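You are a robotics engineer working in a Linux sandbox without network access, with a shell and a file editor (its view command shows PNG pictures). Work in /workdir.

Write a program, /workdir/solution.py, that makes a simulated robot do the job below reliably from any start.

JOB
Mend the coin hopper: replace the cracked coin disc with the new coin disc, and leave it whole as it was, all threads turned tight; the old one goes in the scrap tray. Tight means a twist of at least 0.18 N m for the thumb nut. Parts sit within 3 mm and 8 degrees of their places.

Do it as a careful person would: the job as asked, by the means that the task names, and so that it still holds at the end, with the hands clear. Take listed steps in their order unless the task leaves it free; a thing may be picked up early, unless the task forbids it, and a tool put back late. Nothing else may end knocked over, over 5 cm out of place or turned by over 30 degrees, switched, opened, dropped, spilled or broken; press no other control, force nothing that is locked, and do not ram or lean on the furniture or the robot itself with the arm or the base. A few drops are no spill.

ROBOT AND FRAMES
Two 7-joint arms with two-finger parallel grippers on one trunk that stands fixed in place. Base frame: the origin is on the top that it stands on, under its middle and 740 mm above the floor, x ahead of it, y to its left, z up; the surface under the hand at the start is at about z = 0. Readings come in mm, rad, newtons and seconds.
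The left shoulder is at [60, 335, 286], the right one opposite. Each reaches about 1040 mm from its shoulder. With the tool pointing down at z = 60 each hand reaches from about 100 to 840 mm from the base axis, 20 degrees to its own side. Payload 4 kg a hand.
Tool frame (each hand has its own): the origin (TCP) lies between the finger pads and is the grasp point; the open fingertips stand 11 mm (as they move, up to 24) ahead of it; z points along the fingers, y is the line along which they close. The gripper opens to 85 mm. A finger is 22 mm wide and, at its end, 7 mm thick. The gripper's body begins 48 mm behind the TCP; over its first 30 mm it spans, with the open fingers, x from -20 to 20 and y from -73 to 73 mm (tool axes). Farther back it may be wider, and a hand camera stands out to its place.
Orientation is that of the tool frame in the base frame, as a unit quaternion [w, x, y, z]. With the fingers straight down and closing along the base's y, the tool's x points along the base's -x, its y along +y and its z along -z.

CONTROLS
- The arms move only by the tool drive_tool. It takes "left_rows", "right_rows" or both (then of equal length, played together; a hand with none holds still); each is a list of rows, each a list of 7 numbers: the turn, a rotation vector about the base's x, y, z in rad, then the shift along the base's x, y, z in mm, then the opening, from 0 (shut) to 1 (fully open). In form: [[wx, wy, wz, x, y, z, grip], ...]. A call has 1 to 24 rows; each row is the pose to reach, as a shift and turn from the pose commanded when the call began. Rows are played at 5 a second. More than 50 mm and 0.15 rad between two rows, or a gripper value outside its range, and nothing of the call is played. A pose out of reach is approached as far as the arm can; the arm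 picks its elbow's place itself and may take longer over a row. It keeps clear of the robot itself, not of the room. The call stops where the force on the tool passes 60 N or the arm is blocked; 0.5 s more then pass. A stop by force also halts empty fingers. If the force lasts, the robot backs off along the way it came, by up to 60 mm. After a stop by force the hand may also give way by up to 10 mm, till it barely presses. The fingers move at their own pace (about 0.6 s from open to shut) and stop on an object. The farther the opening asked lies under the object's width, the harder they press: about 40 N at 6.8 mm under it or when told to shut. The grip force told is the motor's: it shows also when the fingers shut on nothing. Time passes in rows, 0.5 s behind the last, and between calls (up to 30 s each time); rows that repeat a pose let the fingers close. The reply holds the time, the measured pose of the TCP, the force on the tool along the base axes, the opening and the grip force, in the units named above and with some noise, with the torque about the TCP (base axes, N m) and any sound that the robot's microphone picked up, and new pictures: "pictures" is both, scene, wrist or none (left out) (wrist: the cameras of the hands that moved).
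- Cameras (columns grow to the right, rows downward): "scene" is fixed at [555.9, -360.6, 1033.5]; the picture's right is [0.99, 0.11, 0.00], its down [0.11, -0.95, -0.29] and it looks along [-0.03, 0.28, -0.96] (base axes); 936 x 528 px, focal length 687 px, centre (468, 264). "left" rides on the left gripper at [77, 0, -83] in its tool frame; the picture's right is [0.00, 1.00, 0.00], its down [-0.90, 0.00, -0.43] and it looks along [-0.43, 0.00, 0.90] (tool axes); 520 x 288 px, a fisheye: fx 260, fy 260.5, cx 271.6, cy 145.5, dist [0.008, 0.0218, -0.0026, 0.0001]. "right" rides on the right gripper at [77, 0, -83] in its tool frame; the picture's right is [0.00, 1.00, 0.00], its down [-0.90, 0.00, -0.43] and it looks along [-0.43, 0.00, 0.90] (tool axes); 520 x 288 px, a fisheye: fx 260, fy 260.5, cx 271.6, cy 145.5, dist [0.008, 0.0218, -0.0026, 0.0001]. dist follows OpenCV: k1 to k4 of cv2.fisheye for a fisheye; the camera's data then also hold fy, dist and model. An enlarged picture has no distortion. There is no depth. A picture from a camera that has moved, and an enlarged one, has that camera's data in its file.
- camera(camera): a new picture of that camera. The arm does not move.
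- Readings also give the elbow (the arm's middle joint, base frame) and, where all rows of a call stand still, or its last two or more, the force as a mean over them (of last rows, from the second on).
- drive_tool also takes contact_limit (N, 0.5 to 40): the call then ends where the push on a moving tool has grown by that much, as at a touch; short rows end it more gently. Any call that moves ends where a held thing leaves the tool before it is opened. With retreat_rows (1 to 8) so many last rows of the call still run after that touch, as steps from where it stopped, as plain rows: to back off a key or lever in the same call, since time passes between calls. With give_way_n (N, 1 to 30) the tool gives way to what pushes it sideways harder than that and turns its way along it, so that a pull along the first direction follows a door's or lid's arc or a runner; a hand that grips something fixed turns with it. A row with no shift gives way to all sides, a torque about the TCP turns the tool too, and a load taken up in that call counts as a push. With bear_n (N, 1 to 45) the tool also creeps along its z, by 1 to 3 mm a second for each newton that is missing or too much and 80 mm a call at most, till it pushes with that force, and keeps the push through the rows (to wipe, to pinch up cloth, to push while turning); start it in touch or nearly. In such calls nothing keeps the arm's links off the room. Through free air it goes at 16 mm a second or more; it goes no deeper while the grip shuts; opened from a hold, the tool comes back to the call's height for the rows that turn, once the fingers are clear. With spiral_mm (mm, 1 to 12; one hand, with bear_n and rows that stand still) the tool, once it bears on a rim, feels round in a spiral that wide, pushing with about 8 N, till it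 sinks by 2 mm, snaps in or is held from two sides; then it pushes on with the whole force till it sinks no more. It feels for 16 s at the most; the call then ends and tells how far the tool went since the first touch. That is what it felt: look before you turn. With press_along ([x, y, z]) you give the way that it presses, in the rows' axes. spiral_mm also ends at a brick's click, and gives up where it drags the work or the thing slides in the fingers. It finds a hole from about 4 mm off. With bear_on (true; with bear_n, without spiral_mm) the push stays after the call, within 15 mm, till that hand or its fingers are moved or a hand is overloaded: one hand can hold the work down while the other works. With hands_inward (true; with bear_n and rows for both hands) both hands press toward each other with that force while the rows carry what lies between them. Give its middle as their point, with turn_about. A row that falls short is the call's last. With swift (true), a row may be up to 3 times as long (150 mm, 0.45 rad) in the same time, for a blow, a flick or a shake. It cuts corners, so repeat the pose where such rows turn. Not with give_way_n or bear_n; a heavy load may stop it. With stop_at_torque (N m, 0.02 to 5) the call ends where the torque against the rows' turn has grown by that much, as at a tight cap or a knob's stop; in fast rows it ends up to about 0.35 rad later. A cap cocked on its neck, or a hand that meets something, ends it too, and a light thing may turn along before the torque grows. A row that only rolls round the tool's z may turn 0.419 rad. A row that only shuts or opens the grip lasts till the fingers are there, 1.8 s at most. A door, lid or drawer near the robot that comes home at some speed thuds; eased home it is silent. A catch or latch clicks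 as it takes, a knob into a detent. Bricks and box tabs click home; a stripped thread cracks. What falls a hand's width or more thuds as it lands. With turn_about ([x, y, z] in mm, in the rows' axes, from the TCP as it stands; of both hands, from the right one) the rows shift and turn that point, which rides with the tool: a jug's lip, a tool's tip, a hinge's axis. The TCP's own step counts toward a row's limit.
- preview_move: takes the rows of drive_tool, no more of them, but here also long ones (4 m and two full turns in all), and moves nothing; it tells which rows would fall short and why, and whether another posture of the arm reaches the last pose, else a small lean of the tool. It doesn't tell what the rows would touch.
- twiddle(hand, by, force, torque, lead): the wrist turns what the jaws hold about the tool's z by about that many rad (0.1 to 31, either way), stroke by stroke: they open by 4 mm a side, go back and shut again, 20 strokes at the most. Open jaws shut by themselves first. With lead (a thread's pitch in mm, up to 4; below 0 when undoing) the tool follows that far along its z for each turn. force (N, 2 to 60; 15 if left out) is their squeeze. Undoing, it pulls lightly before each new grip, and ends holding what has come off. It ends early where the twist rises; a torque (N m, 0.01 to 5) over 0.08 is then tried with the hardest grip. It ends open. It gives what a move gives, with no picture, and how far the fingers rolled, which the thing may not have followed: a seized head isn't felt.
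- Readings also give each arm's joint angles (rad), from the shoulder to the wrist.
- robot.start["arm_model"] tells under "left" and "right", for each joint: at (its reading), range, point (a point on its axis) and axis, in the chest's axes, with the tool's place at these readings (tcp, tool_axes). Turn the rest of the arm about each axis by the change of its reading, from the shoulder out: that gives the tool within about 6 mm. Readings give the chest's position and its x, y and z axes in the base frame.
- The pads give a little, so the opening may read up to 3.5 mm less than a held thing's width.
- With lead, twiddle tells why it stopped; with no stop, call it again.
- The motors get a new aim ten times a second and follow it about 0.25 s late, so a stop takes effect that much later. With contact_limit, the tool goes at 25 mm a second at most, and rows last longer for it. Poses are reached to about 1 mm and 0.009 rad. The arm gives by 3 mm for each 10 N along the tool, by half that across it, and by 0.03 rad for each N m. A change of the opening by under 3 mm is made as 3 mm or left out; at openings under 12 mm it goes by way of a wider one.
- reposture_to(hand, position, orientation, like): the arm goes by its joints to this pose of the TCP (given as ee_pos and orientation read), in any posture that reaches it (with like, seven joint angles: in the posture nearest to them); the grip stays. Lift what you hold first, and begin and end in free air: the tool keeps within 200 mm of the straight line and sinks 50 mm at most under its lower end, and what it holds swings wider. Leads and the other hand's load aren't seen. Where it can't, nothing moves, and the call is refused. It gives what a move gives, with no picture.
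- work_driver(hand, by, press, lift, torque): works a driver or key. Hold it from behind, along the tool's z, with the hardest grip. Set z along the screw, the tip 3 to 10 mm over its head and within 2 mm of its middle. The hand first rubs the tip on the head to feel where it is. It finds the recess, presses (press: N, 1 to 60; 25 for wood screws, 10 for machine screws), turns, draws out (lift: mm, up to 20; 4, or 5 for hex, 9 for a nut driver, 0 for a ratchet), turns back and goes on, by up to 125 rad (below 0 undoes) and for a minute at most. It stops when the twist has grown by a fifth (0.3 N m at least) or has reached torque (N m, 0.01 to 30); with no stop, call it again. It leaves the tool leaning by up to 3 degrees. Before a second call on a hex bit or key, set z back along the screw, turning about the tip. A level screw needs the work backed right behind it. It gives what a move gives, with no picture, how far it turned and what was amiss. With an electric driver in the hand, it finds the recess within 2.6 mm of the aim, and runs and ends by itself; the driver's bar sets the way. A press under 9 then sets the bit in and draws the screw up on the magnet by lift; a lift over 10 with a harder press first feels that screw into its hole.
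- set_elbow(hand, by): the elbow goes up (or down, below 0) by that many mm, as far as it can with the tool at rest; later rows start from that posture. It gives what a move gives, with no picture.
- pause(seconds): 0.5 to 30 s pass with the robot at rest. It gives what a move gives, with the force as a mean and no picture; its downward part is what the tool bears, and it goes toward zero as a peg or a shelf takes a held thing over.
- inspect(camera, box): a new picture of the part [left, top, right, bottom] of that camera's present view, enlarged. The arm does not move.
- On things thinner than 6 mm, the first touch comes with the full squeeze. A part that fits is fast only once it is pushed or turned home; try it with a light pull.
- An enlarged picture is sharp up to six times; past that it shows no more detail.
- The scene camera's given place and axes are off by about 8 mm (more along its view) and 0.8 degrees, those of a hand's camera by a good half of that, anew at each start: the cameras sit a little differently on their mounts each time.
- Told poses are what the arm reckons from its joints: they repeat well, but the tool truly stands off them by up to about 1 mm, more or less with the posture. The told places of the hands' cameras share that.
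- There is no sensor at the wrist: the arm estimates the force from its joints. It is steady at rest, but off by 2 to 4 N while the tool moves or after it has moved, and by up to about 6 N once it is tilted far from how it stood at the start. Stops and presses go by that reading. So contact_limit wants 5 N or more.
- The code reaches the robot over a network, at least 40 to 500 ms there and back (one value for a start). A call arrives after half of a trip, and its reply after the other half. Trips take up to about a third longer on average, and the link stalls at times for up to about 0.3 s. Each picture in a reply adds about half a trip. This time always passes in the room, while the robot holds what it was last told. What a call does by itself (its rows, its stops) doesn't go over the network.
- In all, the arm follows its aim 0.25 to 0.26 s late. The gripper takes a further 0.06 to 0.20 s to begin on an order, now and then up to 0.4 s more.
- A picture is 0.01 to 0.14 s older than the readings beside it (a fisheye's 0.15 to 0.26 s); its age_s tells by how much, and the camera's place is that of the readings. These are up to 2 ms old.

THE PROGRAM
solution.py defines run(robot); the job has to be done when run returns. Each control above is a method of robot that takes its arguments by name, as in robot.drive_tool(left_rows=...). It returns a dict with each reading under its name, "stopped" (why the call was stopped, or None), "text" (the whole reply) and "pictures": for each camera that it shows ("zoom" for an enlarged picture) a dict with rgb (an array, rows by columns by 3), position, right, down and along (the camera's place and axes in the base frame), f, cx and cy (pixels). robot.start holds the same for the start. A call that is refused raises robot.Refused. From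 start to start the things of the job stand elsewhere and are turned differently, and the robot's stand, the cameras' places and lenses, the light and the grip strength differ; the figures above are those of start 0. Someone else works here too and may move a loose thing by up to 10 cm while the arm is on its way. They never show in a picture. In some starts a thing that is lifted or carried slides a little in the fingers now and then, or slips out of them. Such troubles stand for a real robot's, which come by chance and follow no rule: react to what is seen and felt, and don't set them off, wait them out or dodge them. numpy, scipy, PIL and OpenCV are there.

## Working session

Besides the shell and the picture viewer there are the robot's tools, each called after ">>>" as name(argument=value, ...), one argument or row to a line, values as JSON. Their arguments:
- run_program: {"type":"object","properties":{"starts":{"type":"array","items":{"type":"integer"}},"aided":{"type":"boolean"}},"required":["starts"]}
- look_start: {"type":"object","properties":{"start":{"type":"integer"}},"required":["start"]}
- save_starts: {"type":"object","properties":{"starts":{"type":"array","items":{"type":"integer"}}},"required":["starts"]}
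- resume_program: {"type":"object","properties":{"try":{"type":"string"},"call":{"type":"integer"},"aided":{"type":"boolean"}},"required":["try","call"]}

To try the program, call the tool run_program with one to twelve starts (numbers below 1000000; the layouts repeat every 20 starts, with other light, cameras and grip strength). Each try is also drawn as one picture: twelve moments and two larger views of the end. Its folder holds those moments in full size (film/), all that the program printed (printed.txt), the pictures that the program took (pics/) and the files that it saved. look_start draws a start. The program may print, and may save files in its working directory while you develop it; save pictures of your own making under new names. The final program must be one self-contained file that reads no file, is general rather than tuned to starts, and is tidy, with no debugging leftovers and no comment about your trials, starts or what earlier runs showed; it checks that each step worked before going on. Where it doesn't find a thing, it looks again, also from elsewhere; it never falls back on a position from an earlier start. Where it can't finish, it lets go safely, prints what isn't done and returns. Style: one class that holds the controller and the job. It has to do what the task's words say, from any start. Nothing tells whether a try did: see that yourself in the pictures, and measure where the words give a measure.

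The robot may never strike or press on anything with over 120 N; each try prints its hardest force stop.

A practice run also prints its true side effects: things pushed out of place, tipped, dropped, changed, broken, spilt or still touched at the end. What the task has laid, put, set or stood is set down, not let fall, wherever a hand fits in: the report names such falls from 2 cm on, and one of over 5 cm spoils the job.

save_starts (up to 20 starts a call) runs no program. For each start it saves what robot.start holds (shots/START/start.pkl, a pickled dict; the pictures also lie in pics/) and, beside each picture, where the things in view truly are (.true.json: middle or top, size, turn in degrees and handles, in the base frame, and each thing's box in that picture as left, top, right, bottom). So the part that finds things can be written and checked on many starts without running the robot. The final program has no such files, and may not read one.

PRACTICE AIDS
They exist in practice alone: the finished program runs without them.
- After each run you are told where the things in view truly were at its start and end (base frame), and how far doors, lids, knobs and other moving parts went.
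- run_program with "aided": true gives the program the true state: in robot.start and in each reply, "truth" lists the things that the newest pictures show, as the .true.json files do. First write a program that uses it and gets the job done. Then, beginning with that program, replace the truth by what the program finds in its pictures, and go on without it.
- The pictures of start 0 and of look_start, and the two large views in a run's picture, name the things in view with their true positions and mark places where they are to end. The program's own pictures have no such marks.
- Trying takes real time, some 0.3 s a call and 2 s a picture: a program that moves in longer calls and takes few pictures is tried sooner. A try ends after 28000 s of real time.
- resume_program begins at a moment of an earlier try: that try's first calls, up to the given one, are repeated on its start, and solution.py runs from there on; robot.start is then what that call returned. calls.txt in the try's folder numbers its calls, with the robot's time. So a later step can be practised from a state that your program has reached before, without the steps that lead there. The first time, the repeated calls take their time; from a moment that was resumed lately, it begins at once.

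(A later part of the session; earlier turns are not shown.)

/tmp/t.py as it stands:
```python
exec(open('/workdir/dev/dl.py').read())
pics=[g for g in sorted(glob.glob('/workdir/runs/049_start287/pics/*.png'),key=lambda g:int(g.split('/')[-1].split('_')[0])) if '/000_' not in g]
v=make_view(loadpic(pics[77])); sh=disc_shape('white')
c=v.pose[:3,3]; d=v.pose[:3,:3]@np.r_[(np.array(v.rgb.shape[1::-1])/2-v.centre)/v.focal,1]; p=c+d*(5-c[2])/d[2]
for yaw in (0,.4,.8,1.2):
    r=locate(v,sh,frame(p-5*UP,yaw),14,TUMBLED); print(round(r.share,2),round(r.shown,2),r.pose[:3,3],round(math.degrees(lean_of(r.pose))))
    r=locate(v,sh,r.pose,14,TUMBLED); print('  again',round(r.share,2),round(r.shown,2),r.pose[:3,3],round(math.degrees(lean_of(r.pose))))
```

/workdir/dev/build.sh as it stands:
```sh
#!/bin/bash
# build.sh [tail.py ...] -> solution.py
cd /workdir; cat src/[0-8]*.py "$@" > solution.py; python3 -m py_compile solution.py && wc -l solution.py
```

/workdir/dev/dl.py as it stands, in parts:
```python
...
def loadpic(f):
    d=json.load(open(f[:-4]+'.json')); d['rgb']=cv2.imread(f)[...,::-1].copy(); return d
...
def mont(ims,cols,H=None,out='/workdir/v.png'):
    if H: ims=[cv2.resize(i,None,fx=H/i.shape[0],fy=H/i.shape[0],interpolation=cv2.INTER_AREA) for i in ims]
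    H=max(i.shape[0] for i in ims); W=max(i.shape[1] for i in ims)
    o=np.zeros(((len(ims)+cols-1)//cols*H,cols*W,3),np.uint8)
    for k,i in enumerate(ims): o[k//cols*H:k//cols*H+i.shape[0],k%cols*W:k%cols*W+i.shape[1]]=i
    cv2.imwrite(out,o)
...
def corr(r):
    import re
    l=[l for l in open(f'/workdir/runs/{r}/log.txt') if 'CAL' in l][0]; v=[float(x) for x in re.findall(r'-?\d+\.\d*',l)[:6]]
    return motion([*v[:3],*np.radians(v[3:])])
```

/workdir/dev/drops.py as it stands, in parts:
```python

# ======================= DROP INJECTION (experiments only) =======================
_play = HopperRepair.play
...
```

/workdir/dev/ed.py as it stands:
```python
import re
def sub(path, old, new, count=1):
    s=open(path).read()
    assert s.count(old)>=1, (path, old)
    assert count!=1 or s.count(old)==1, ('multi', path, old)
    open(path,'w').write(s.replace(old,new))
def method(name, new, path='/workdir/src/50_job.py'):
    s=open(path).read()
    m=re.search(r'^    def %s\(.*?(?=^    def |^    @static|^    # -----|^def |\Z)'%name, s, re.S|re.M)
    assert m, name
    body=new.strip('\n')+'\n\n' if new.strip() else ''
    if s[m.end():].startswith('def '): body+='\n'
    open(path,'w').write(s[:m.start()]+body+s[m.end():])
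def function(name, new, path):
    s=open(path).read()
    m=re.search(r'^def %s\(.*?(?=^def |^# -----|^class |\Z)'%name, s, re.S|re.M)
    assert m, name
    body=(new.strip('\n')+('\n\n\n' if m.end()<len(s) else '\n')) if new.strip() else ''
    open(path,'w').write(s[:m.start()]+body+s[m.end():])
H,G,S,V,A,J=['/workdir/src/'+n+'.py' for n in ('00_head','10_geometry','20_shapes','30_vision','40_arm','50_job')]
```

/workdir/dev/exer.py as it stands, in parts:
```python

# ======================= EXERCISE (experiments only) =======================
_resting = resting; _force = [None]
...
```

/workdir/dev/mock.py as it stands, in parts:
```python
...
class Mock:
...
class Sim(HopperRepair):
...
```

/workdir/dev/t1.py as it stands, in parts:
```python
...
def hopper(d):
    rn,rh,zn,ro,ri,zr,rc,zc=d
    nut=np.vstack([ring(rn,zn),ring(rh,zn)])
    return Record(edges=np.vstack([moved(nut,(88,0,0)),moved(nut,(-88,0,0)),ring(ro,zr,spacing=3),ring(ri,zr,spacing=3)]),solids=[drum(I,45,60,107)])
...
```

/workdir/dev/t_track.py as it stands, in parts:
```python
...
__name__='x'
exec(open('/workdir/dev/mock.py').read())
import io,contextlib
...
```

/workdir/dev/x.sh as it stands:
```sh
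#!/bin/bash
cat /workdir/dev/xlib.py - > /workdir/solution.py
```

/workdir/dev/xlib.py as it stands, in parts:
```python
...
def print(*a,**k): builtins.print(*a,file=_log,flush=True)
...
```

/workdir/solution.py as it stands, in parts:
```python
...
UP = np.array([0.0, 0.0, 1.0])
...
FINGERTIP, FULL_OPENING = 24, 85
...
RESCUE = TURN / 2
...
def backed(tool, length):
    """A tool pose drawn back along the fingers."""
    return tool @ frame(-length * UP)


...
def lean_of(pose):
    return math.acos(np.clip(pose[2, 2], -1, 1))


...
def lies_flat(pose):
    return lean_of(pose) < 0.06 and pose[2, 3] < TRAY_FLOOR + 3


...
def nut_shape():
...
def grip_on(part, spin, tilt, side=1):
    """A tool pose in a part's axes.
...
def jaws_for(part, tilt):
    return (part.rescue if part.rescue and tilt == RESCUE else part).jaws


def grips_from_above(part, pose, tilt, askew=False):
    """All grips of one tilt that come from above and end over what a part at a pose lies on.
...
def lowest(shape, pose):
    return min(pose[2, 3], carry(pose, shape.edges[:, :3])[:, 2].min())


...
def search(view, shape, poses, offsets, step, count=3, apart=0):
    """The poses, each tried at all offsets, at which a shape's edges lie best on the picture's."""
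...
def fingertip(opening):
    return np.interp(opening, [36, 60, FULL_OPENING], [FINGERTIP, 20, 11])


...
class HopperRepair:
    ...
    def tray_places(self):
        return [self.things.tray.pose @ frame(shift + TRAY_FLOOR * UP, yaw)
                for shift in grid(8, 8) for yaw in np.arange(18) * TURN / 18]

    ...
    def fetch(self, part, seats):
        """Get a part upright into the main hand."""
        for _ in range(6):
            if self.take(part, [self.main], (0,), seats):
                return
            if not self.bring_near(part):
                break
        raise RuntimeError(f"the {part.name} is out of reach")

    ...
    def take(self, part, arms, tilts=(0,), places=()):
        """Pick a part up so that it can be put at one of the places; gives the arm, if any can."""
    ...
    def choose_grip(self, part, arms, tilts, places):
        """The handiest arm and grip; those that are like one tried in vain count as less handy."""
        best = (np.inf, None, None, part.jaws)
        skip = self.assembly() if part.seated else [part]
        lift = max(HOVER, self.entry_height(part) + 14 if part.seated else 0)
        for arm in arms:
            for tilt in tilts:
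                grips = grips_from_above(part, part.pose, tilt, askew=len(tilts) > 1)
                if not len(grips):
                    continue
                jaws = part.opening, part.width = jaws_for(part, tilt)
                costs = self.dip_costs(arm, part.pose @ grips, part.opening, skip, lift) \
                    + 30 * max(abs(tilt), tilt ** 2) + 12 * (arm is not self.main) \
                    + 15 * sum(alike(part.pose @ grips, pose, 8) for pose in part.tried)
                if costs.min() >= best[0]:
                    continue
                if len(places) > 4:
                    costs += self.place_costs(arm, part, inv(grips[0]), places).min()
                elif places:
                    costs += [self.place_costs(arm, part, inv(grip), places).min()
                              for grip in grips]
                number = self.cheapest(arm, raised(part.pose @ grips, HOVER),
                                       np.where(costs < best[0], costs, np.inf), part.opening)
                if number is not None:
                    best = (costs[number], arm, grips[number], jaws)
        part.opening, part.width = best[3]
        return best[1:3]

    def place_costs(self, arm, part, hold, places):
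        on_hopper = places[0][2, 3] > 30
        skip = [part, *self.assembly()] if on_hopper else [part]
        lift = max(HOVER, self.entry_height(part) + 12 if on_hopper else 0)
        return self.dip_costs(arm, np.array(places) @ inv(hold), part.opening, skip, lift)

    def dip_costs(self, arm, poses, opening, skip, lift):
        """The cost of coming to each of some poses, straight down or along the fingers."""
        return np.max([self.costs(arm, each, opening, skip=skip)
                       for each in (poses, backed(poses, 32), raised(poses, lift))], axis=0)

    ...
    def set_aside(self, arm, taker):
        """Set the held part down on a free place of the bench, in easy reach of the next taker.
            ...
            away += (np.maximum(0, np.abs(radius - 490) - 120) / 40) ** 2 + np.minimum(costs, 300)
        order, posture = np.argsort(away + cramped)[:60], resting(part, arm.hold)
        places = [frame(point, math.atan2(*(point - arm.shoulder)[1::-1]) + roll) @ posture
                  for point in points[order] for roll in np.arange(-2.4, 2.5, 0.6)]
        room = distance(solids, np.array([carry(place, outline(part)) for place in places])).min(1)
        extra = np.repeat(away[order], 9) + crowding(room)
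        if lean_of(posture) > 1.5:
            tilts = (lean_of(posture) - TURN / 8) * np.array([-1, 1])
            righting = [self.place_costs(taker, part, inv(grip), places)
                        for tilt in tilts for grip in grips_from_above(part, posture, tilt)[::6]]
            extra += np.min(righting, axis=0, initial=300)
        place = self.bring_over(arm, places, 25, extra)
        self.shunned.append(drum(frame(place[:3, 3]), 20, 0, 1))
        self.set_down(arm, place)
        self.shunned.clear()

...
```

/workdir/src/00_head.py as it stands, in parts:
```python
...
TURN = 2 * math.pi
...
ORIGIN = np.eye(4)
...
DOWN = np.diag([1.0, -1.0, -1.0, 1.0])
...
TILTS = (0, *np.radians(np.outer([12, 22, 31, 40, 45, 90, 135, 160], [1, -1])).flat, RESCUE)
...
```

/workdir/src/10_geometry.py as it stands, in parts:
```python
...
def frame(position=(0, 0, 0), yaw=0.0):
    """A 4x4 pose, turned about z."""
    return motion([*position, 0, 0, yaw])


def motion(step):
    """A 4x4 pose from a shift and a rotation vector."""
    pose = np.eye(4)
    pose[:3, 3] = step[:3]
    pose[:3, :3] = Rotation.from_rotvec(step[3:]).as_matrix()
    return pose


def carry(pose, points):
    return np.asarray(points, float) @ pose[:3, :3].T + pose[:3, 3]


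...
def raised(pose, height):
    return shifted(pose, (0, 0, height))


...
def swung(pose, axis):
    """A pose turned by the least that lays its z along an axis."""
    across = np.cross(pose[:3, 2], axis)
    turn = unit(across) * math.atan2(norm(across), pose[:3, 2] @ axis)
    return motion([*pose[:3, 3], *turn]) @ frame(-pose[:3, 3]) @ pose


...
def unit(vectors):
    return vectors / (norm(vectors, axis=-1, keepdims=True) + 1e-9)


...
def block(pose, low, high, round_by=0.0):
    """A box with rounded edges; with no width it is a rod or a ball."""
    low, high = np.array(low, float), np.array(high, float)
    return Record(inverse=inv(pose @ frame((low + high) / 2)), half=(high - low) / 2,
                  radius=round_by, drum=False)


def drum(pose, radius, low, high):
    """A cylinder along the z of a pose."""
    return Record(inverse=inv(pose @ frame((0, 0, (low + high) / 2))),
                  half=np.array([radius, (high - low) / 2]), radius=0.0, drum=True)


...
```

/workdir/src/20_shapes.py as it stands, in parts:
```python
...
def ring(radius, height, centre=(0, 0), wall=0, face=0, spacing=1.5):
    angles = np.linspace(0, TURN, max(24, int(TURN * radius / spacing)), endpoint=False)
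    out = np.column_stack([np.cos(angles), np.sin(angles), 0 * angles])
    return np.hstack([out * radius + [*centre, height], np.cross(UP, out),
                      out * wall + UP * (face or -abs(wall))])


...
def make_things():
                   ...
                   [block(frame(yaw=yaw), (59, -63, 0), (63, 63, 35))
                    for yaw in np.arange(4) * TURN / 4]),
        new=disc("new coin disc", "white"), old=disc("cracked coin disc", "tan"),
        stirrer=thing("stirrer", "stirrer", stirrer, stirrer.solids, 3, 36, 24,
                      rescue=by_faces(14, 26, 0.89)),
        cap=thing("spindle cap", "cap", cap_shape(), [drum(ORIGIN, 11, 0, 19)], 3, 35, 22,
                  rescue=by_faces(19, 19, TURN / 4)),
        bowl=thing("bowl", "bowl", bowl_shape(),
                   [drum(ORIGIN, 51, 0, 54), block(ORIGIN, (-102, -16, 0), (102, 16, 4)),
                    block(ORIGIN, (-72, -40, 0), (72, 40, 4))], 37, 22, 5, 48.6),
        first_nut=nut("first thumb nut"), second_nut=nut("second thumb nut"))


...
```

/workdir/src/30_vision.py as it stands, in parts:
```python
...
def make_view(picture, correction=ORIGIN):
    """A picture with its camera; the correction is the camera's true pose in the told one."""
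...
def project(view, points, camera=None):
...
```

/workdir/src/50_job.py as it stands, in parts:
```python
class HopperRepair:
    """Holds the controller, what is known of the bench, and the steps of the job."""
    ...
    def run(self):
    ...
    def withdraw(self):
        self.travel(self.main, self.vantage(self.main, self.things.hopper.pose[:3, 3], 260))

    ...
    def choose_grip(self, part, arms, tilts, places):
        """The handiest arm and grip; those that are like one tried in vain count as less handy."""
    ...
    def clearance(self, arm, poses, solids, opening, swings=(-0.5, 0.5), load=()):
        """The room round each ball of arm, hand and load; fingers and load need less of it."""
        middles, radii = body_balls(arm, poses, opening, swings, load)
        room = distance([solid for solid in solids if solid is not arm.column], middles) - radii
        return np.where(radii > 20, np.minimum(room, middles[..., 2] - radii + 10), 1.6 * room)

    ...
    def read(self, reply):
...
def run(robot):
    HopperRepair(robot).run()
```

View /workdir/v.png

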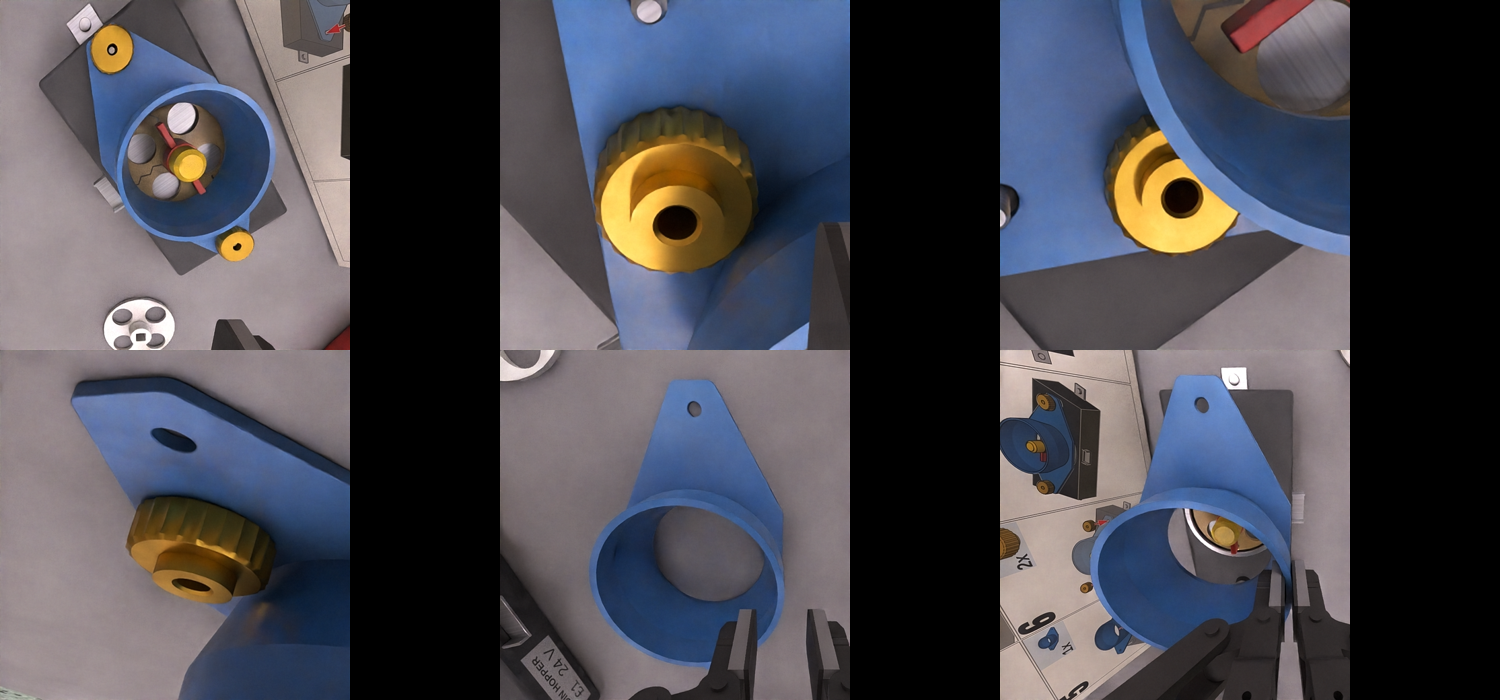

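```bash
cd /workdir && cat dev/dl.py; grep -n "CAL\|SIGHT bowl" runs/053_start322/log.txt | cut -c1-200; cat dev/ov.py | head -30
```

```text
import glob,json,pickle,sys,time,os
for f in sorted(glob.glob('/workdir/src/[0-8]*.py')): exec(compile(open(f).read(),f,'exec'))
np.set_printoptions(precision=2,suppress=True,linewidth=200)
def loadpic(f):
    d=json.load(open(f[:-4]+'.json')); d['rgb']=cv2.imread(f)[...,::-1].copy(); return d
def draw(view,shape,pose,res=None,img=None,k=2):
    if img is None: img=cv2.resize(np.uint8(np.clip(view.rgb[...,::-1],0,255)),None,fx=k,fy=k,interpolation=cv2.INTER_CUBIC)
    e=visible_edges(view,shape,pose)
    for u in project(view,carry(pose,e[:,:3])):
        if abs(u).max()<5000: cv2.circle(img,tuple(np.round(((u+.5)*k-.5)*16).astype(int)),20,(255,0,255),-1,cv2.LINE_AA,4)
    if res is not None and res.share>0:
        for u in project(view,carry(pose,res.points)): cv2.circle(img,tuple(np.round(((u+.5)*k-.5)*16).astype(int)),20,(0,200,0),-1,cv2.LINE_AA,4)
    return img
def mont(ims,cols,H=None,out='/workdir/v.png'):
    if H: ims=[cv2.resize(i,None,fx=H/i.shape[0],fy=H/i.shape[0],interpolation=cv2.INTER_AREA) for i in ims]
    H=max(i.shape[0] for i in ims); W=max(i.shape[1] for i in ims)
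    o=np.zeros(((len(ims)+cols-1)//cols*H,cols*W,3),np.uint8)
    for k,i in enumerate(ims): o[k//cols*H:k//cols*H+i.shape[0],k%cols*W:k%cols*W+i.shape[1]]=i
    cv2.imwrite(out,o)
def truth0(s): return json.load(open(f'/workdir/shots/{s%20}/pics/000_scene.true.json'))['things']
def tget(s,n): return [t for t in truth0(s) if t['name']==n]
def zooms(run): return sorted(glob.glob(f'/workdir/runs/{run}/pics/*zoom.png'))
def rect(view,pose,z,half,res,tick=10):
    xs=np.arange(-half[0],half[0],res); ys=np.arange(half[1],-half[1],-res)
    P=np.stack(np.meshgrid(xs,ys,[z]),-1)[:,:,0]
    img=np.uint8(np.clip(sample(view.rgb,project(view,carry(pose,P)))[...,::-1],0,255)).copy()
    for x in np.arange(-(half[0]//tick)*tick,half[0],tick):
        for y in np.arange(-(half[1]//tick)*tick,half[1],tick):
            cv2.circle(img,(int(round((x+half[0])/res)),int(round((half[1]-y)/res))),2 if x==0 or y==0 else 1,(0,255,0) if x%(5*tick) or y%(5*tick) else (0,0,255),-1)
    return img
def picfile(r,n): return [g for g in sorted(glob.glob(f'/workdir/runs/{r}/pics/*.png'),key=lambda g:int(g.split('/')[-1].split('_')[0])) if '/000_' not in g][n-1]
def corr(r):
    import re
    l=[l for l in open(f'/workdir/runs/{r}/log.txt') if 'CAL' in l][0]; v=[float(x) for x in re.findall(r'-?\d+\.\d*',l)[:6]]
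    return motion([*v[:3],*np.radians(v[3:])])
32:   CAL [-2.4 -1.8 -2.4] [0.2 0.1 0.1] [400. -20.   0.] err [ 0. -0.  0.] yaw -0.1 tilt 0
139:   SIGHT bowl share 0.89/0.62 cpu 0.7 [401.2 -20.4  54. ] 0.2 lean 0.0 err [ 0.2 -0.4  0. ] yaw 0.2 tilt 0
157:   SIGHT bowl share 0.89/0.62 cpu 0.8 [ 399.7 -211.4    0. ] -14.9 lean 0.0 err [-0.3  0.6  0. ] yaw 0.1 tilt 0
325:   SIGHT bowl share 0.88/0.62 cpu 0.8 [ 399.9 -211.5    0. ] -14.8 lean 0.0 err [-0.1  0.5  0. ] yaw 0.2 tilt 0
352:   SIGHT bowl share 0.85/0.63 cpu 0.4 [400.2 -19.9  53.9] 0.2 lean 0.1 err [ 0.2  0.1 -0.1] yaw 0.2 tilt 0
import pickle,json,numpy as np,cv2
from scipy.spatial.transform import Rotation as Rot
def load(s): return pickle.load(open(f'/workdir/shots/{s}/start.pkl','rb'))
def proj(c,P):
    d=np.atleast_2d(P)-c['position']; z=d@c['along']
    return np.c_[c['cx']+c['f']*(d@c['right'])/z,c['cy']+c['f']*(d@c['down'])/z],z
def box(img,c,lo,hi,R=np.eye(3),p=np.zeros(3),k=1,col=(0,255,0)):
    C=np.array([[x,y,z] for x in (lo[0],hi[0]) for y in (lo[1],hi[1]) for z in (lo[2],hi[2])],float)@R.T+p
    uv,z=proj(c,C); uv=uv*k
    for i in range(8):
        for j in (1,2,4):
            if not i&j and z[i]>0 and z[i|j]>0: cv2.line(img,tuple(uv[i].astype(int)),tuple(uv[i|j].astype(int)),col,1,cv2.LINE_AA)
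```

```bash
cd /workdir && cat > /tmp/cone.py <<'E'
exec(open('/workdir/dev/dl.py').read())
r='053_start322'; C=corr(r); ims=[]
for f,P in (('136_zoom',frame((401.2,-20.4,54))),('172_zoom',frame((399.7,-211.4,0)))):
    v=make_view(loadpic(f'/workdir/runs/{r}/pics/{f}.png'),C); k=2
    img=cv2.resize(np.uint8(np.clip(v.rgb[...,::-1]*1.5,0,255)),None,fx=k,fy=k)
    for (rad,z,col) in ((36,4,(0,0,255)),(39,4,(0,255,0)),(42,4,(255,255,255)),(50.4,24,(0,0,255)),(50.4,30,(0,255,0)),(50.4,36,(255,255,255))):
        for u in project(v,carry(P,ring(rad,z,spacing=2.5)[:,:3])):
            if abs(u).max()<5000: cv2.circle(img,tuple(np.int32(u*k)),2,col,-1)
    ims.append(img)
mont(ims,2,640)
E
python3 /tmp/cone.py
```

```text
(no output)
```

View /workdir/v.png

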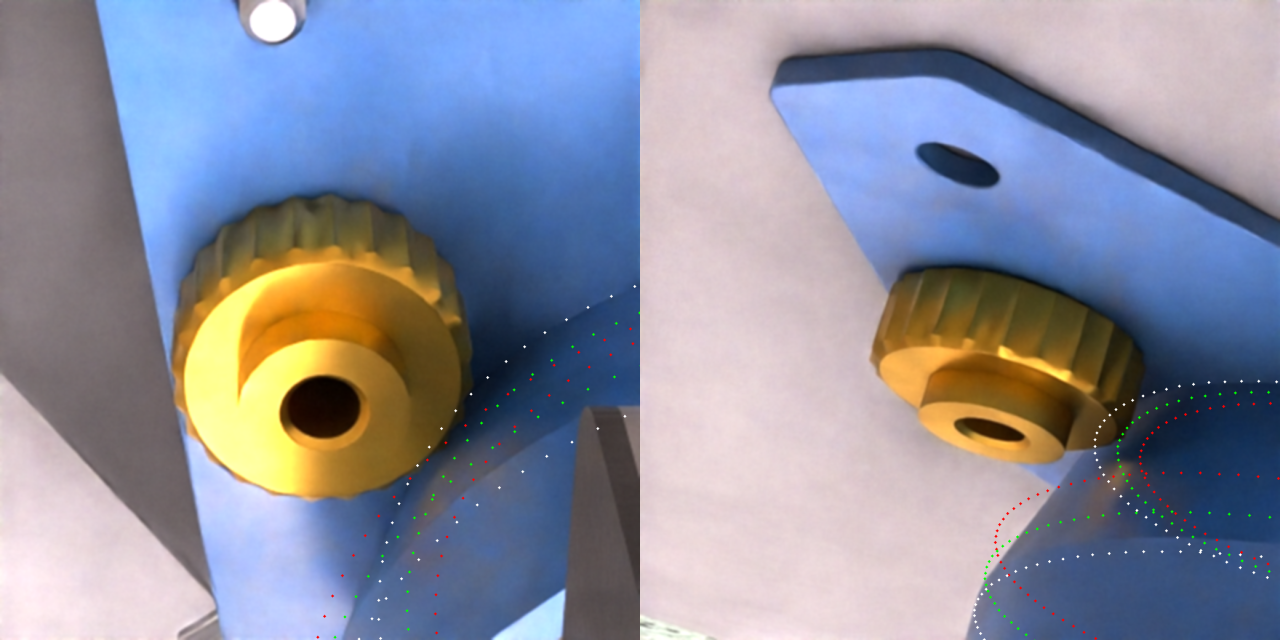

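```bash
cd /workdir && cat > dev/t_top.py <<'E'
__name__='x'
exec(open('/workdir/dev/mock.py').read())
import io,contextlib,collections
class Stop(Exception): pass
res=collections.defaultdict(list); bad=[]
def on_flange(x,y,m=0):
    x,y=abs(x),abs(y); return x<102-m and y<50.3-m and y<48.95-(x-32)*0.54-m*1.14
def clear(pts):
    x,y,z=pts.T; r=np.hypot(x,y)
    if (r<np.interp(z,[46,53.9,54,58,88,108],[46,46,42,42,50.4,50.4])).any(): return False
    if ((np.hypot(abs(x)-88,y)<4.5)&(z<70)).any(): return False
    return not any(on_flange(a,b) and 54<c<57.9 for a,b,c in pts)
cloud=np.vstack([ring(r,z,spacing=2)[:,:3] for z in (5,8,11,14,17) for r in (14,9,4)]+[ring(7.8,z,spacing=2)[:,:3] for z in (0,3)])
for n in eval(sys.argv[1]):
    R=Mock(n); R.check=False; J=Sim(R)
    def mover(title):
        if title.startswith('take off the bowl'): raise Stop
    R.mover=mover
    with contextlib.redirect_stdout(io.StringIO()):
        try: J.run()
        except Stop: pass
    T=J.things; rng=np.random.default_rng(n); J.withdraw()
    for k in range(12):
        part=(T.first_nut,T.second_nut)[k%2]; home=part.pose; sx=(1,-1)[k%2]
        floor=(58,46)[k//2%2]; lean=(0,TURN/4,TURN/2)[k//4]
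        while True:
            p=np.array([sx*rng.uniform(50,106),rng.uniform(-56,56),0]); a=rng.uniform(0,TURN); d=unit(p-(sx*88,0,0))
            def at(p):
                P=frame(p,a)@motion([0,0,0,lean,0,0])@frame((0,0,-8.5)); return raised(P,floor-carry(P,cloud)[:,2].min())
            ok=lambda p:clear(carry(at(p),cloud)) and (on_flange(*p[:2],2) if floor==58 else not on_flange(*p[:2]) and abs(p[0])<106 and abs(p[1])<56)
            if ok(p): break
        for _ in range(int(rng.exponential(25))):
            if not ok(p+d): break
            p=p+d
        part.pose=T.hopper.pose@at(p); arm,g=J.choose_grip(part,[J.main],TILTS,()); res[floor,k//4].append(arm is not None)
        if arm is None: bad.append(f"{n%20}:{floor}/{k//4}{p[:2].round().astype(int).tolist()}a{math.degrees(a)%180:.0f}".replace(' ',''))
        part.pose=home
print({k:(sum(v),len(v)) for k,v in res.items()},*bad)
E
nproc; time (for r in "range(60,65)" "range(65,70)" "range(70,75)" "range(75,80)"; do OMP_NUM_THREADS=1 python3 dev/t_top.py "$r" & done; wait)
```

```text
2
{(58, 0): (10, 10), (46, 0): (10, 10), (58, 1): (6, 10), (46, 1): (7, 10), (58, 2): (7, 10), (46, 2): (10, 10)} 15:46/1[51,-56]a23 15:58/2[49,-37]a25 16:46/1[62,-56]a158 17:58/1[58,17]a130 17:58/1[-51,-29]a114 17:46/1[-55,56]a127 17:58/2[-58,-14]a7 19:58/1[60,10]a40 19:58/1[-52,33]a83 19:58/2[-45,-39]a176
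{(58, 0): (10, 10), (46, 0): (10, 10), (58, 1): (4, 10), (46, 1): (9, 10), (58, 2): (9, 10), (46, 2): (10, 10)} 0:58/1[58,-8]a42 1:46/1[-50,56]a164 2:58/1[-60,3]a140 3:58/1[42,40]a163 3:58/1[-44,-40]a135 3:58/2[-65,-17]a138 4:58/1[59,-21]a129 4:58/1[-56,23]a91
{(58, 0): (9, 10), (46, 0): (10, 10), (58, 1): (6, 10), (46, 1): (8, 10), (58, 2): (7, 10), (46, 2): (10, 10)} 6:58/2[58,12]a169 7:58/0[-57,-23]a82 7:58/1[-57,-27]a72 7:58/2[-56,19]a125 8:58/1[-77,-22]a120 9:58/1[46,-39]a65 9:58/1[-57,-20]a6 9:46/1[61,56]a119 9:46/1[-75,56]a172 9:58/2[-53,35]a72
{(58, 0): (9, 10), (46, 0): (10, 10), (58, 1): (4, 10), (46, 1): (10, 10), (58, 2): (8, 10), (46, 2): (10, 10)} 10:58/1[75,-23]a158 10:58/2[-57,-15]a5 11:58/1[-56,14]a102 12:58/1[58,-13]a91 12:58/1[-63,4]a148 13:58/0[-57,-22]a154 13:58/1[53,-23]a89 13:58/2[-58,-21]a108 14:58/1[62,-11]a35
real	0m32.967s
user	1m4.334s
sys	0m0.332s
```

```bash
cd /workdir && cp -r src src_bak_053 && cat > /tmp/e.py <<'E'
exec(open('/workdir/dev/ed.py').read())
sub(S,'''                   [drum(ORIGIN, 51, 0, 54), block(ORIGIN, (-102, -16, 0), (102, 16, 4)),
                    block(ORIGIN, (-72, -40, 0), (72, 40, 4))], 37, 22, 5, 48.6),''','''                   [drum(ORIGIN, 45, 0, 54), drum(ORIGIN, 48, 16, 54), drum(ORIGIN, 50.5, 26, 54),
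                    drum(ORIGIN, 50.5, 0, 4), block(ORIGIN, (-102, -16, 0), (102, 16, 4)),
                    block(ORIGIN, (-72, -40, 0), (72, 40, 4))], 37, 22, 5, 48.6),''')
E
python3 /tmp/e.py; time (for r in "range(60,70)" "range(70,80)"; do OMP_NUM_THREADS=1 python3 dev/t_top.py "$r" & done; wait)
```

```text
{(58, 0): (20, 20), (46, 0): (20, 20), (58, 1): (11, 20), (46, 1): (17, 20), (58, 2): (18, 20), (46, 2): (20, 20)} 0:58/1[58,-8]a42 1:46/1[-50,56]a164 2:58/1[-60,3]a140 3:58/1[42,40]a163 3:58/1[-44,-40]a135 3:58/2[-65,-17]a138 4:58/1[59,-21]a129 4:58/1[-56,23]a91 7:58/1[-57,-27]a72 8:58/1[-77,-22]a120 9:58/1[46,-39]a65 9:46/1[61,56]a119 9:46/1[-75,56]a172 9:58/2[-53,35]a72
{(58, 0): (19, 20), (46, 0): (20, 20), (58, 1): (12, 20), (46, 1): (17, 20), (58, 2): (18, 20), (46, 2): (20, 20)} 10:58/1[75,-23]a158 12:58/1[58,-13]a91 13:58/0[-57,-22]a154 13:58/1[53,-23]a89 13:58/2[-58,-21]a108 14:58/1[62,-11]a35 15:46/1[51,-56]a23 16:46/1[62,-56]a158 17:58/1[58,17]a130 17:58/1[-51,-29]a114 17:46/1[-55,56]a127 19:58/1[60,10]a40 19:58/1[-52,33]a83 19:58/2[-45,-39]a176
real	0m34.099s
user	1m6.596s
sys	0m0.203s
```

```bash
cd /workdir && cat > /tmp/st.py <<'E'
import glob,re,collections
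C=collections.Counter(); n=0; rows=[]
for f in sorted(glob.glob('runs/0[3-5]*/printed.txt')):
    src=open(f.replace('printed.txt','solution.py')).read()
    if 'DROP INJECTION' in src or 'EXERCISE' in src: continue
    n+=1; t=open(f).read()
    for m in re.findall(r'the ([a-z ]+) slipped',t): C[m]+=1
    if 'Stopped' in t: rows.append((f[5:17],re.findall(r'Stopped: ([^.]*)',t),re.findall(r'the ([a-z ]+) slipped',t)))
print(n,C); [print(r) for r in rows]
for f in sorted(glob.glob('runs/0[3-5]*/log.txt')):
    src=open(f.replace('log.txt','solution.py')).read()
    if 'DROP INJECTION' in src or 'EXERCISE' in src: continue
    L=open(f).read().split('\n')
    for i,l in enumerate(L):
        if 'slipped' in l and l.startswith('>>>'):
            s=[x for x in L[i:i+40] if 'SIGHT' in x and 'NONE' not in x][:1]
            if s: m=re.search(r'SIGHT (.*) share.*?\[(.*?)\].*lean (\S+)',s[0]); print(f[5:17].replace('start',''),m[1].split()[-1],m[2].split()[-1],m[3],end=' | ')
E
python3 /tmp/st.py; time (for r in "range(60,70)" "range(70,80)"; do OMP_NUM_THREADS=1 python3 dev/t_grips.py "$r" & done; wait)
```

```text
117 Counter({'second thumb nut': 19, 'first thumb nut': 11, 'bowl': 5, 'spindle cap': 3, 'stirrer': 2, 'cracked coin disc': 1})
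('030_start56/', ['too many tries to calibrate the hand camera'], [])
('033_start102', ['too many tries to fit the bowl'], [])
('033_start107', ['the new coin disc is out of reach'], [])
('033_start113', ['too many tries to calibrate the hand camera'], [])
('033_start115', ["the bowl can't be found"], [])
('036_start211', ["the second thumb nut can't be found"], ['second thumb nut'])
('037_start226', ['too many tries to lay the cracked disc in the scrap tray'], [])
('050_start313', ['the second thumb nut is out of reach'], ['second thumb nut'])
('052_start333', ["the scrap tray can't be found"], [])
('053_start322', ['the second thumb nut is out of reach'], ['second thumb nut'])
030_59/ nut -1.5 0.1 | 033_104 nut 62.4 0.1 | 033_108 nut -1.1 0.2 | 035_115 nut -1.6 0.1 | 035_115 disc 3.4 0.1 | 036_200 cap 10.6 1.0 | 036_200 bowl -0.1 0.2 | 036_203 nut 62.8 0.0 | 036_203 bowl -0.1 0.1 | 036_212 stirrer -1.5 0.3 | 037_211 nut -1. 0.3 | 037_211 nut -1. 0.3 | 041_241 nut -1.2 0.3 | 043_270 nut 16.6 179.4 | 043_275 nut -1.6 0.2 | 043_275 nut 2.9 38.8 | 052_353 nut 13.1 89.8 | 052_353 nut 0.3 0.5 | 053_322 nut 74.1 179.3 | 053_327 nut 16. 179.5 | 053_335 bowl 0.3 0.2 | 053_346 cap 9.8 90.3 | 053_373 nut 16.9 179.2 | {0: (60, 60), 1: (53, 60), 2: (55, 60)} 11n1[-378,-54]bowl13 11c1[121,24]hopp1 12n2[-122,-27]hopp0 13n1[-15,-88]hopp4 13n2[37,-73]hopp1 13n2[127,27]hopp1 14n1[70,173]leaf0 14n2[122,-29]hopp0 15n1[281,-69]tray27 16n1[16,119]leaf0 18n1[144,34]tray0 18n2[124,53]tray1
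{0: (58, 60), 1: (47, 60), 2: (57, 60)} 0n1[34,-78]hopp1 0n2[69,84]leaf3 1n1[-36,-76]hopp2 1c1[-30,77]hopp0 2n1[-37,89]leaf1 2c1[30,-79]hopp1 2n2[103,80]leaf0 3n1[-86,-73]hopp1 4n0[-123,35]hopp1 4n1[136,-25]hopp0 4c1[282,37]tray0 4n2[85,81]leaf0 5n1[35,-78]hopp1 5n1[47,-86]hopp14 7n0[2,-85]hopp1 7n1[-60,-89]hopp17 7n1[-98,194]leaf1 7c1[142,27]hopp8
real	1m27.959s
user	2m52.904s
sys	0m0.216s
```

```bash
cd /workdir && cat dev/ed.py; grep -n "TILTS\|RESCUE\|rescue\|jaws_for\|grips_from_above\|tilts\|\.jaws" src/*.py dev/mock.py dev/tail.py dev/drops*.py
```

```text
import re
def sub(path, old, new, count=1):
    s=open(path).read()
    assert s.count(old)>=1, (path, old)
    assert count!=1 or s.count(old)==1, ('multi', path, old)
    open(path,'w').write(s.replace(old,new))
def method(name, new, path='/workdir/src/50_job.py'):
    s=open(path).read()
    m=re.search(r'^    def %s\(.*?(?=^    def |^    @static|^    # -----|^def |\Z)'%name, s, re.S|re.M)
    assert m, name
    body=new.strip('\n')+'\n\n' if new.strip() else ''
    if s[m.end():].startswith('def '): body+='\n'
    open(path,'w').write(s[:m.start()]+body+s[m.end():])
def function(name, new, path):
    s=open(path).read()
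    m=re.search(r'^def %s\(.*?(?=^def |^# -----|^class |\Z)'%name, s, re.S|re.M)
    assert m, name
    body=(new.strip('\n')+('\n\n\n' if m.end()<len(s) else '\n')) if new.strip() else ''
    open(path,'w').write(s[:m.start()]+body+s[m.end():])
H,G,S,V,A,J=['/workdir/src/'+n+'.py' for n in ('00_head','10_geometry','20_shapes','30_vision','40_arm','50_job')]
src/00_head.py:37:RESCUE = TURN / 2
src/00_head.py:38:TILTS = (0, *np.radians(np.outer([12, 22, 31, 40, 45, 90, 135, 160], [1, -1])).flat, RESCUE)
src/20_shapes.py:132:    A part that has fallen over may be rescued with other grips, by the rim or by the faces. A disc
src/20_shapes.py:135:    def thing(name, kind, shape, bulk, tips=0, opening=0, width=0, aside=0, rescue=None):
src/20_shapes.py:137:                      jaws=(opening, width), opening=opening, width=width, rescue=rescue, tried=[],
src/20_shapes.py:148:                     rescue=by_faces(17, 18, TURN / 4))
src/20_shapes.py:154:                     rescue=Record(grips=[by_rim], jaws=(FULL_OPENING, 82), lean=1.31))
src/20_shapes.py:172:                      rescue=by_faces(14, 26, 0.89)),
src/20_shapes.py:174:                  rescue=by_faces(19, 19, TURN / 4)),
src/20_shapes.py:198:        tips, past = 3 * cosine, np.sign(sine) * min(8, part.jaws[1] / 2 - 1.5 - 11 * abs(cosine))
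src/20_shapes.py:203:def jaws_for(part, tilt):
src/20_shapes.py:204:    return (part.rescue if part.rescue and tilt == RESCUE else part).jaws
src/20_shapes.py:207:def grips_from_above(part, pose, tilt, askew=False):
src/20_shapes.py:210:    The grips for a rescue count as the most tilted.
src/20_shapes.py:213:    if tilt == RESCUE:
src/20_shapes.py:214:        rescues = part.rescue.grips if part.rescue and lean_of(pose) > 1.2 else ()
src/20_shapes.py:215:        grips = [frame(yaw=spin) @ grip for spin in spins for grip in rescues]
src/20_shapes.py:222:    grips, opening = np.reshape(grips, (-1, 4, 4)), jaws_for(part, tilt)[0]
src/20_shapes.py:235:    lean = 0 if pose[2, 2] > 0.55 or not part.rescue else part.rescue.lean
src/50_job.py:123:            if not stray.seated and not lies_flat(stray.pose) and self.take(stray, [arm], TILTS):
src/50_job.py:130:        elif not self.take(part, [self.main]) and not self.take(part, [self.main], TILTS):
src/50_job.py:139:            arm = self.take(old, arms, TILTS, self.tray_places())
src/50_job.py:202:            arm = self.take(each, self.arms.values(), TILTS)
src/50_job.py:413:    def take(self, part, arms, tilts=(0,), places=()):
src/50_job.py:416:            arm, grip = self.choose_grip(part, arms, tilts, places)
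src/50_job.py:454:    def choose_grip(self, part, arms, tilts, places):
src/50_job.py:456:        best = (np.inf, None, None, part.jaws)
src/50_job.py:460:            for tilt in tilts:
src/50_job.py:461:                grips = grips_from_above(part, part.pose, tilt, askew=len(tilts) > 1)
src/50_job.py:464:                jaws = part.opening, part.width = jaws_for(part, tilt)
src/50_job.py:529:            tilts = (lean_of(posture) - TURN / 8) * np.array([-1, 1])
src/50_job.py:531:                        for tilt in tilts for grip in grips_from_above(part, posture, tilt)[::6]]
dev/drops2.py:12:        if part is not None and part.rescue and D.count.get((part.name, False), 0) < 1 and part.width == 24 and D.rng.random() < DROP_P:
```

```bash
cd /workdir && cat > /tmp/e.py <<'E'
exec(open('/workdir/dev/ed.py').read())
sub(H,'''RESCUE = TURN / 2
TILTS = (0, *np.radians(np.outer([12, 22, 31, 40, 45, 90, 135, 160], [1, -1])).flat, RESCUE)
''','''SPINS = np.arange(24) * TURN / 24
TILTS = np.radians([12, 22, 31, 40, 45, 67, 90, 113, 135, 152, 166])
''')
sub(S,'''    A part that has fallen over may be rescued with other grips, by the rim or by the faces. A disc
    or the stirrer is then let go at a lean from which it tips onto its underside.
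    """
    def thing(name, kind, shape, bulk, tips=0, opening=0, width=0, aside=0, rescue=None):
        return Record(name=name, kind=kind, shape=shape, bulk=bulk, tips=tips, aside=aside,
                      jaws=(opening, width), opening=opening, width=width, rescue=rescue, tried=[],
                      pose=None, seat=None, seated=False, fitted=False, lost=False,
                      seen_by=None, sureness=0)

    def by_faces(height, back, lean):
        grips = [backed(motion([0, 0, height / 2, roll, 0, 0]), back)
                 for roll in (TURN / 4, -TURN / 4)]
        return Record(grips=grips, jaws=(height + 11, height), lean=lean)

    def nut(name):
        return thing(name, "nut", nut_shape(), [drum(ORIGIN, 14, 0, 17)], 3.8, 35, 27,
                     rescue=by_faces(17, 18, TURN / 4))
''','''    A part that has fallen over may be rescued with other grips: by the rim, by the faces or across
    its corners. It is then let go at a lean, from which a disc or the stirrer tips upright.
    """
    def thing(name, kind, shape, bulk, tips=0, opening=0, width=0, aside=0, rescues=(), lean=0):
        return Record(name=name, kind=kind, shape=shape, bulk=bulk, tips=tips, aside=aside,
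                      jaws=(opening, width), opening=opening, width=width, rescues=rescues,
                      lean=lean, tried=[], pose=None, seat=None, seated=False, fitted=False,
                      lost=False, seen_by=None, sureness=0)

    def rescue(grips, width):
        return Record(poses=[frame(yaw=spin) @ grip for spin in SPINS for grip in grips],
                      jaws=(min(width + 11, FULL_OPENING), width), cost=200 + 50 * len(grips))

    def from_side(middle, back, width, skews=(0,)):
        return rescue([motion([0, 0, middle, roll, 0, 0]) @ frame(-back * UP, skew)
                       for roll in (TURN / 4, -TURN / 4) for skew in skews], width)

    def nut(name):
        rescues = from_side(8.5, 18, 17), from_side(11, 18, 26, (-1.05, -0.52, 0.52, 1.05))
        return thing(name, "nut", nut_shape(), [drum(ORIGIN, 14, 0, 17)], 3.8, 35, 27,
                     rescues=rescues, lean=TURN / 4)
''')
sub(S,'''                     rescue=Record(grips=[by_rim], jaws=(FULL_OPENING, 82), lean=1.31))''','''                     rescues=[rescue([by_rim], 82)], lean=1.31)''')
sub(S,'rescue=by_faces(14, 26, 0.89)','rescues=[from_side(7, 26, 14)], lean=0.89')
sub(S,'rescue=by_faces(19, 19, TURN / 4)','rescues=[from_side(9.5, 19, 19)], lean=TURN / 4')
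function('jaws_for','''
def tilted_grips(part, tilt, skews=(0,)):
    """A set of grips: tool poses in a part's axes, the jaws for them, and how awkward they are."""
    spins = np.add.outer((0, TURN / 2), skews).flat if part.shape.period == TURN / 2 else SPINS
    return Record(poses=[grip_on(part, spin, tilt, side) for spin in spins
                         for side in ((1, -1) if part.aside else (1,))],
                  jaws=part.jaws, cost=30 * max(abs(tilt), tilt ** 2))


def grip_sets(part, anyhow):
    """The straight grips on a part, or all that there are."""
    if not anyhow:
        return [tilted_grips(part, 0)]
    sets = [tilted_grips(part, tilt, (0, -0.5, 0.5)) for tilt in (0, *TILTS, *-TILTS, TURN / 2)
            if abs(tilt) < 0.75 or not part.shape.period]
    sets += part.rescues if lean_of(part.pose) > 1.2 else ()
    return sorted(sets, key=lambda grips: grips.cost)
''',S)
function('grips_from_above','''
def from_above(part, pose, grips):
    """The poses of those grips that come from above and end over what a part at a pose lies on."""
    spin = 0 if part.shape.period == TURN / 2 else math.atan2(pose[2, 1], pose[2, 0] + 1e-3)
    poses, opening = frame(yaw=spin) @ grips.poses, grips.jaws[0]
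    rises = (pose @ poses)[:, 2]
    tips = rises[:, 2:] @ (fingertip(opening), 1) - np.abs(rises[:, :2]) @ (11, opening / 2 + 7)
    return poses[(rises[:, 2] < -0.62) & (tips > lowest(part.shape, pose))]
''',S)
sub(S,'lean = 0 if pose[2, 2] > 0.55 or not part.rescue else part.rescue.lean','lean = 0 if pose[2, 2] > 0.55 else part.lean')
sub(J,'''            if not stray.seated and not lies_flat(stray.pose) and self.take(stray, [arm], TILTS):
                self.set_aside(arm, arm)''','''            if not (stray.seated or lies_flat(stray.pose)) and self.take(stray, [arm], anyhow=True):
                self.set_aside(arm, arm)''')
sub(J,'not self.take(part, [self.main], TILTS):','not self.take(part, [self.main], anyhow=True):')
sub(J,'self.take(old, arms, TILTS, self.tray_places())','self.take(old, arms, self.tray_places(), anyhow=True)')
sub(J,'self.take(part, [self.main], (0,), seats)','self.take(part, [self.main], seats)')
sub(J,'self.take(each, self.arms.values(), TILTS)','self.take(each, self.arms.values(), anyhow=True)')
sub(J,'def take(self, part, arms, tilts=(0,), places=()):','def take(self, part, arms, places=(), anyhow=False):')
sub(J,'self.choose_grip(part, arms, tilts, places)','self.choose_grip(part, arms, grip_sets(part, anyhow), places)')
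sub(J,'def choose_grip(self, part, arms, tilts, places):','def choose_grip(self, part, arms, sets, places):')
sub(J,'''            for tilt in tilts:
                grips = grips_from_above(part, part.pose, tilt, askew=len(tilts) > 1)
                if not len(grips):
                    continue
                jaws = part.opening, part.width = jaws_for(part, tilt)
                costs = self.dip_costs(arm, part.pose @ grips, part.opening, skip, lift) \\
                    + 30 * max(abs(tilt), tilt ** 2) + 12 * (arm is not self.main) \\
''','''            for kind in sets:
                grips = from_above(part, part.pose, kind)
                if not len(grips) or kind.cost >= best[0]:
                    continue
                part.opening, part.width = kind.jaws
                costs = self.dip_costs(arm, part.pose @ grips, part.opening, skip, lift) \\
                    + kind.cost + 12 * (arm is not self.main) \\
''')
sub(J,'best = (costs[number], arm, grips[number], jaws)','best = (costs[number], arm, grips[number], kind.jaws)')
sub(J,'''            righting = [self.place_costs(taker, part, inv(grip), places)
                        for tilt in tilts for grip in grips_from_above(part, posture, tilt)[::6]]''','''            righting = [self.place_costs(taker, part, inv(grip), places) for tilt in tilts
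                        for grip in from_above(part, posture, tilted_grips(part, tilt))[::6]]''')
for f in ('dev/t_top.py','dev/t_grips.py'): sub(f,'TILTS','grip_sets(part,True)')
E
python3 /tmp/e.py; bash dev/build.sh; awk 'length>100' solution.py; time (for t in t_top t_grips; do for r in "range(60,70)" "range(70,80)"; do OMP_NUM_THREADS=1 python3 dev/$t.py "$r" & done; wait; done)
```

```text
1912 solution.py
{(58, 0): (19, 20), (46, 0): (20, 20), (58, 1): (19, 20), (46, 1): (19, 20), (58, 2): (19, 20), (46, 2): (20, 20)} 13:58/0[-57,-22]a154 13:58/2[-58,-21]a108 15:46/1[51,-56]a23 17:58/1[-51,-29]a114
{(58, 0): (20, 20), (46, 0): (20, 20), (58, 1): (19, 20), (46, 1): (20, 20), (58, 2): (20, 20), (46, 2): (20, 20)} 9:58/1[46,-39]a65
{0: (60, 60), 1: (55, 60), 2: (56, 60)} 11n1[-378,-54]bowl13 11c1[121,24]hopp1 12n2[-122,-27]hopp0 13n1[-15,-88]hopp4 13n2[37,-73]hopp1 13n2[127,27]hopp1 14n2[122,-29]hopp0 15n1[281,-69]tray27 18n1[144,34]tray0
{0: (58, 60), 1: (53, 60), 2: (60, 60)} 1n1[-36,-76]hopp2 1c1[-30,77]hopp0 2c1[30,-79]hopp1 3n1[-86,-73]hopp1 4n0[-123,35]hopp1 4c1[282,37]tray0 5n1[35,-78]hopp1 7n0[2,-85]hopp1 7n1[-60,-89]hopp17
real	1m57.818s
user	3m50.899s
sys	0m0.439s
```

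```bash
cd /workdir && cp src/50_job.py /tmp/50.py && sed -i 's/middles\[..., 2\] - radii + 10), 1.6 \* room)/middles[..., 2] - radii + 10), 1.6 * room + 7)/' src/50_job.py && time (for t in t_top t_grips; do for r in "range(60,70)" "range(70,80)"; do OMP_NUM_THREADS=1 python3 dev/$t.py "$r" & done; wait; done); cp /tmp/50.py src/50_job.py
```

```text
{(58, 0): (20, 20), (46, 0): (20, 20), (58, 1): (19, 20), (46, 1): (20, 20), (58, 2): (20, 20), (46, 2): (20, 20)} 17:58/1[-51,-29]a114
{(58, 0): (20, 20), (46, 0): (20, 20), (58, 1): (20, 20), (46, 1): (20, 20), (58, 2): (20, 20), (46, 2): (20, 20)}
{0: (60, 60), 1: (58, 60), 2: (59, 60)} 11n1[-378,-54]bowl13 11c1[121,24]hopp1 13n2[37,-73]hopp1
{0: (59, 60), 1: (57, 60), 2: (60, 60)} 1n1[-36,-76]hopp2 2c1[30,-79]hopp1 7n0[2,-85]hopp1 7n1[-60,-89]hopp17
real	1m47.575s
user	3m32.396s
sys	0m0.429s
```

```bash
cd /workdir && cat > dev/exer.py <<'E'

# ======================= EXERCISE (experiments only) =======================
_resting = resting; _force = [None]
def resting(part, hold):
    if _force[0] is None: return _resting(part, hold)
    pose = frame(-(DOWN @ hold)[:3, 3]) @ DOWN @ hold; lean = _force[0]
    pose = swung(pose, math.cos(lean) * UP + math.sin(lean) * unit(pose[:3, 2] * (1, 1, 0)))
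    return raised(pose, -lowest(part.shape, pose))
_attempt = HopperRepair.attempt
def _sets(part, key):
    if key == 'a30': r = part.rescues[1]; return [Record(poses=[p for i, p in enumerate(r.poses) if i % 4 in (1, 2)], jaws=r.jaws, cost=0)]
    if key == 'a60': r = part.rescues[1]; return [Record(poses=[p for i, p in enumerate(r.poses) if i % 4 in (0, 3)], jaws=r.jaws, cost=0)]
    return [tilted_grips(part, math.radians(s * key)) for s in (1, -1)]
def attempt(self, title, step, arguments):
    _attempt(self, title, step, arguments)
    q = TURN / 8
    if title == 'take off the first thumb nut':
        part = arguments[0]
        for key, lean in ((45, 2 * q), ('a30', None), ('a60', None), (67, None), (113, None), ('a30', None), ('a60', None), (135, 4 * q), (180, None), (152, None)):
            def one():
                _force[0] = None
                old = globals()['grip_sets']; globals()['grip_sets'] = lambda p, a: _sets(p, key)
                try: arm = self.take(part, [self.main])
                finally: globals()['grip_sets'] = old
                L('>>> EXER', part.name, key, lean, arm and arm.width, math.degrees(lean_of(part.pose)))
                if arm:
                    _force[0] = lean
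                    try: self.set_aside(arm, arm)
                    finally: _force[0] = None
            _attempt(self, 'exercise', one, ())
        raise RuntimeError('end of exercise')
HopperRepair.attempt = attempt
E
bash dev/build.sh dev/tail.py dev/exer.py
```

```text
2009 solution.py
```

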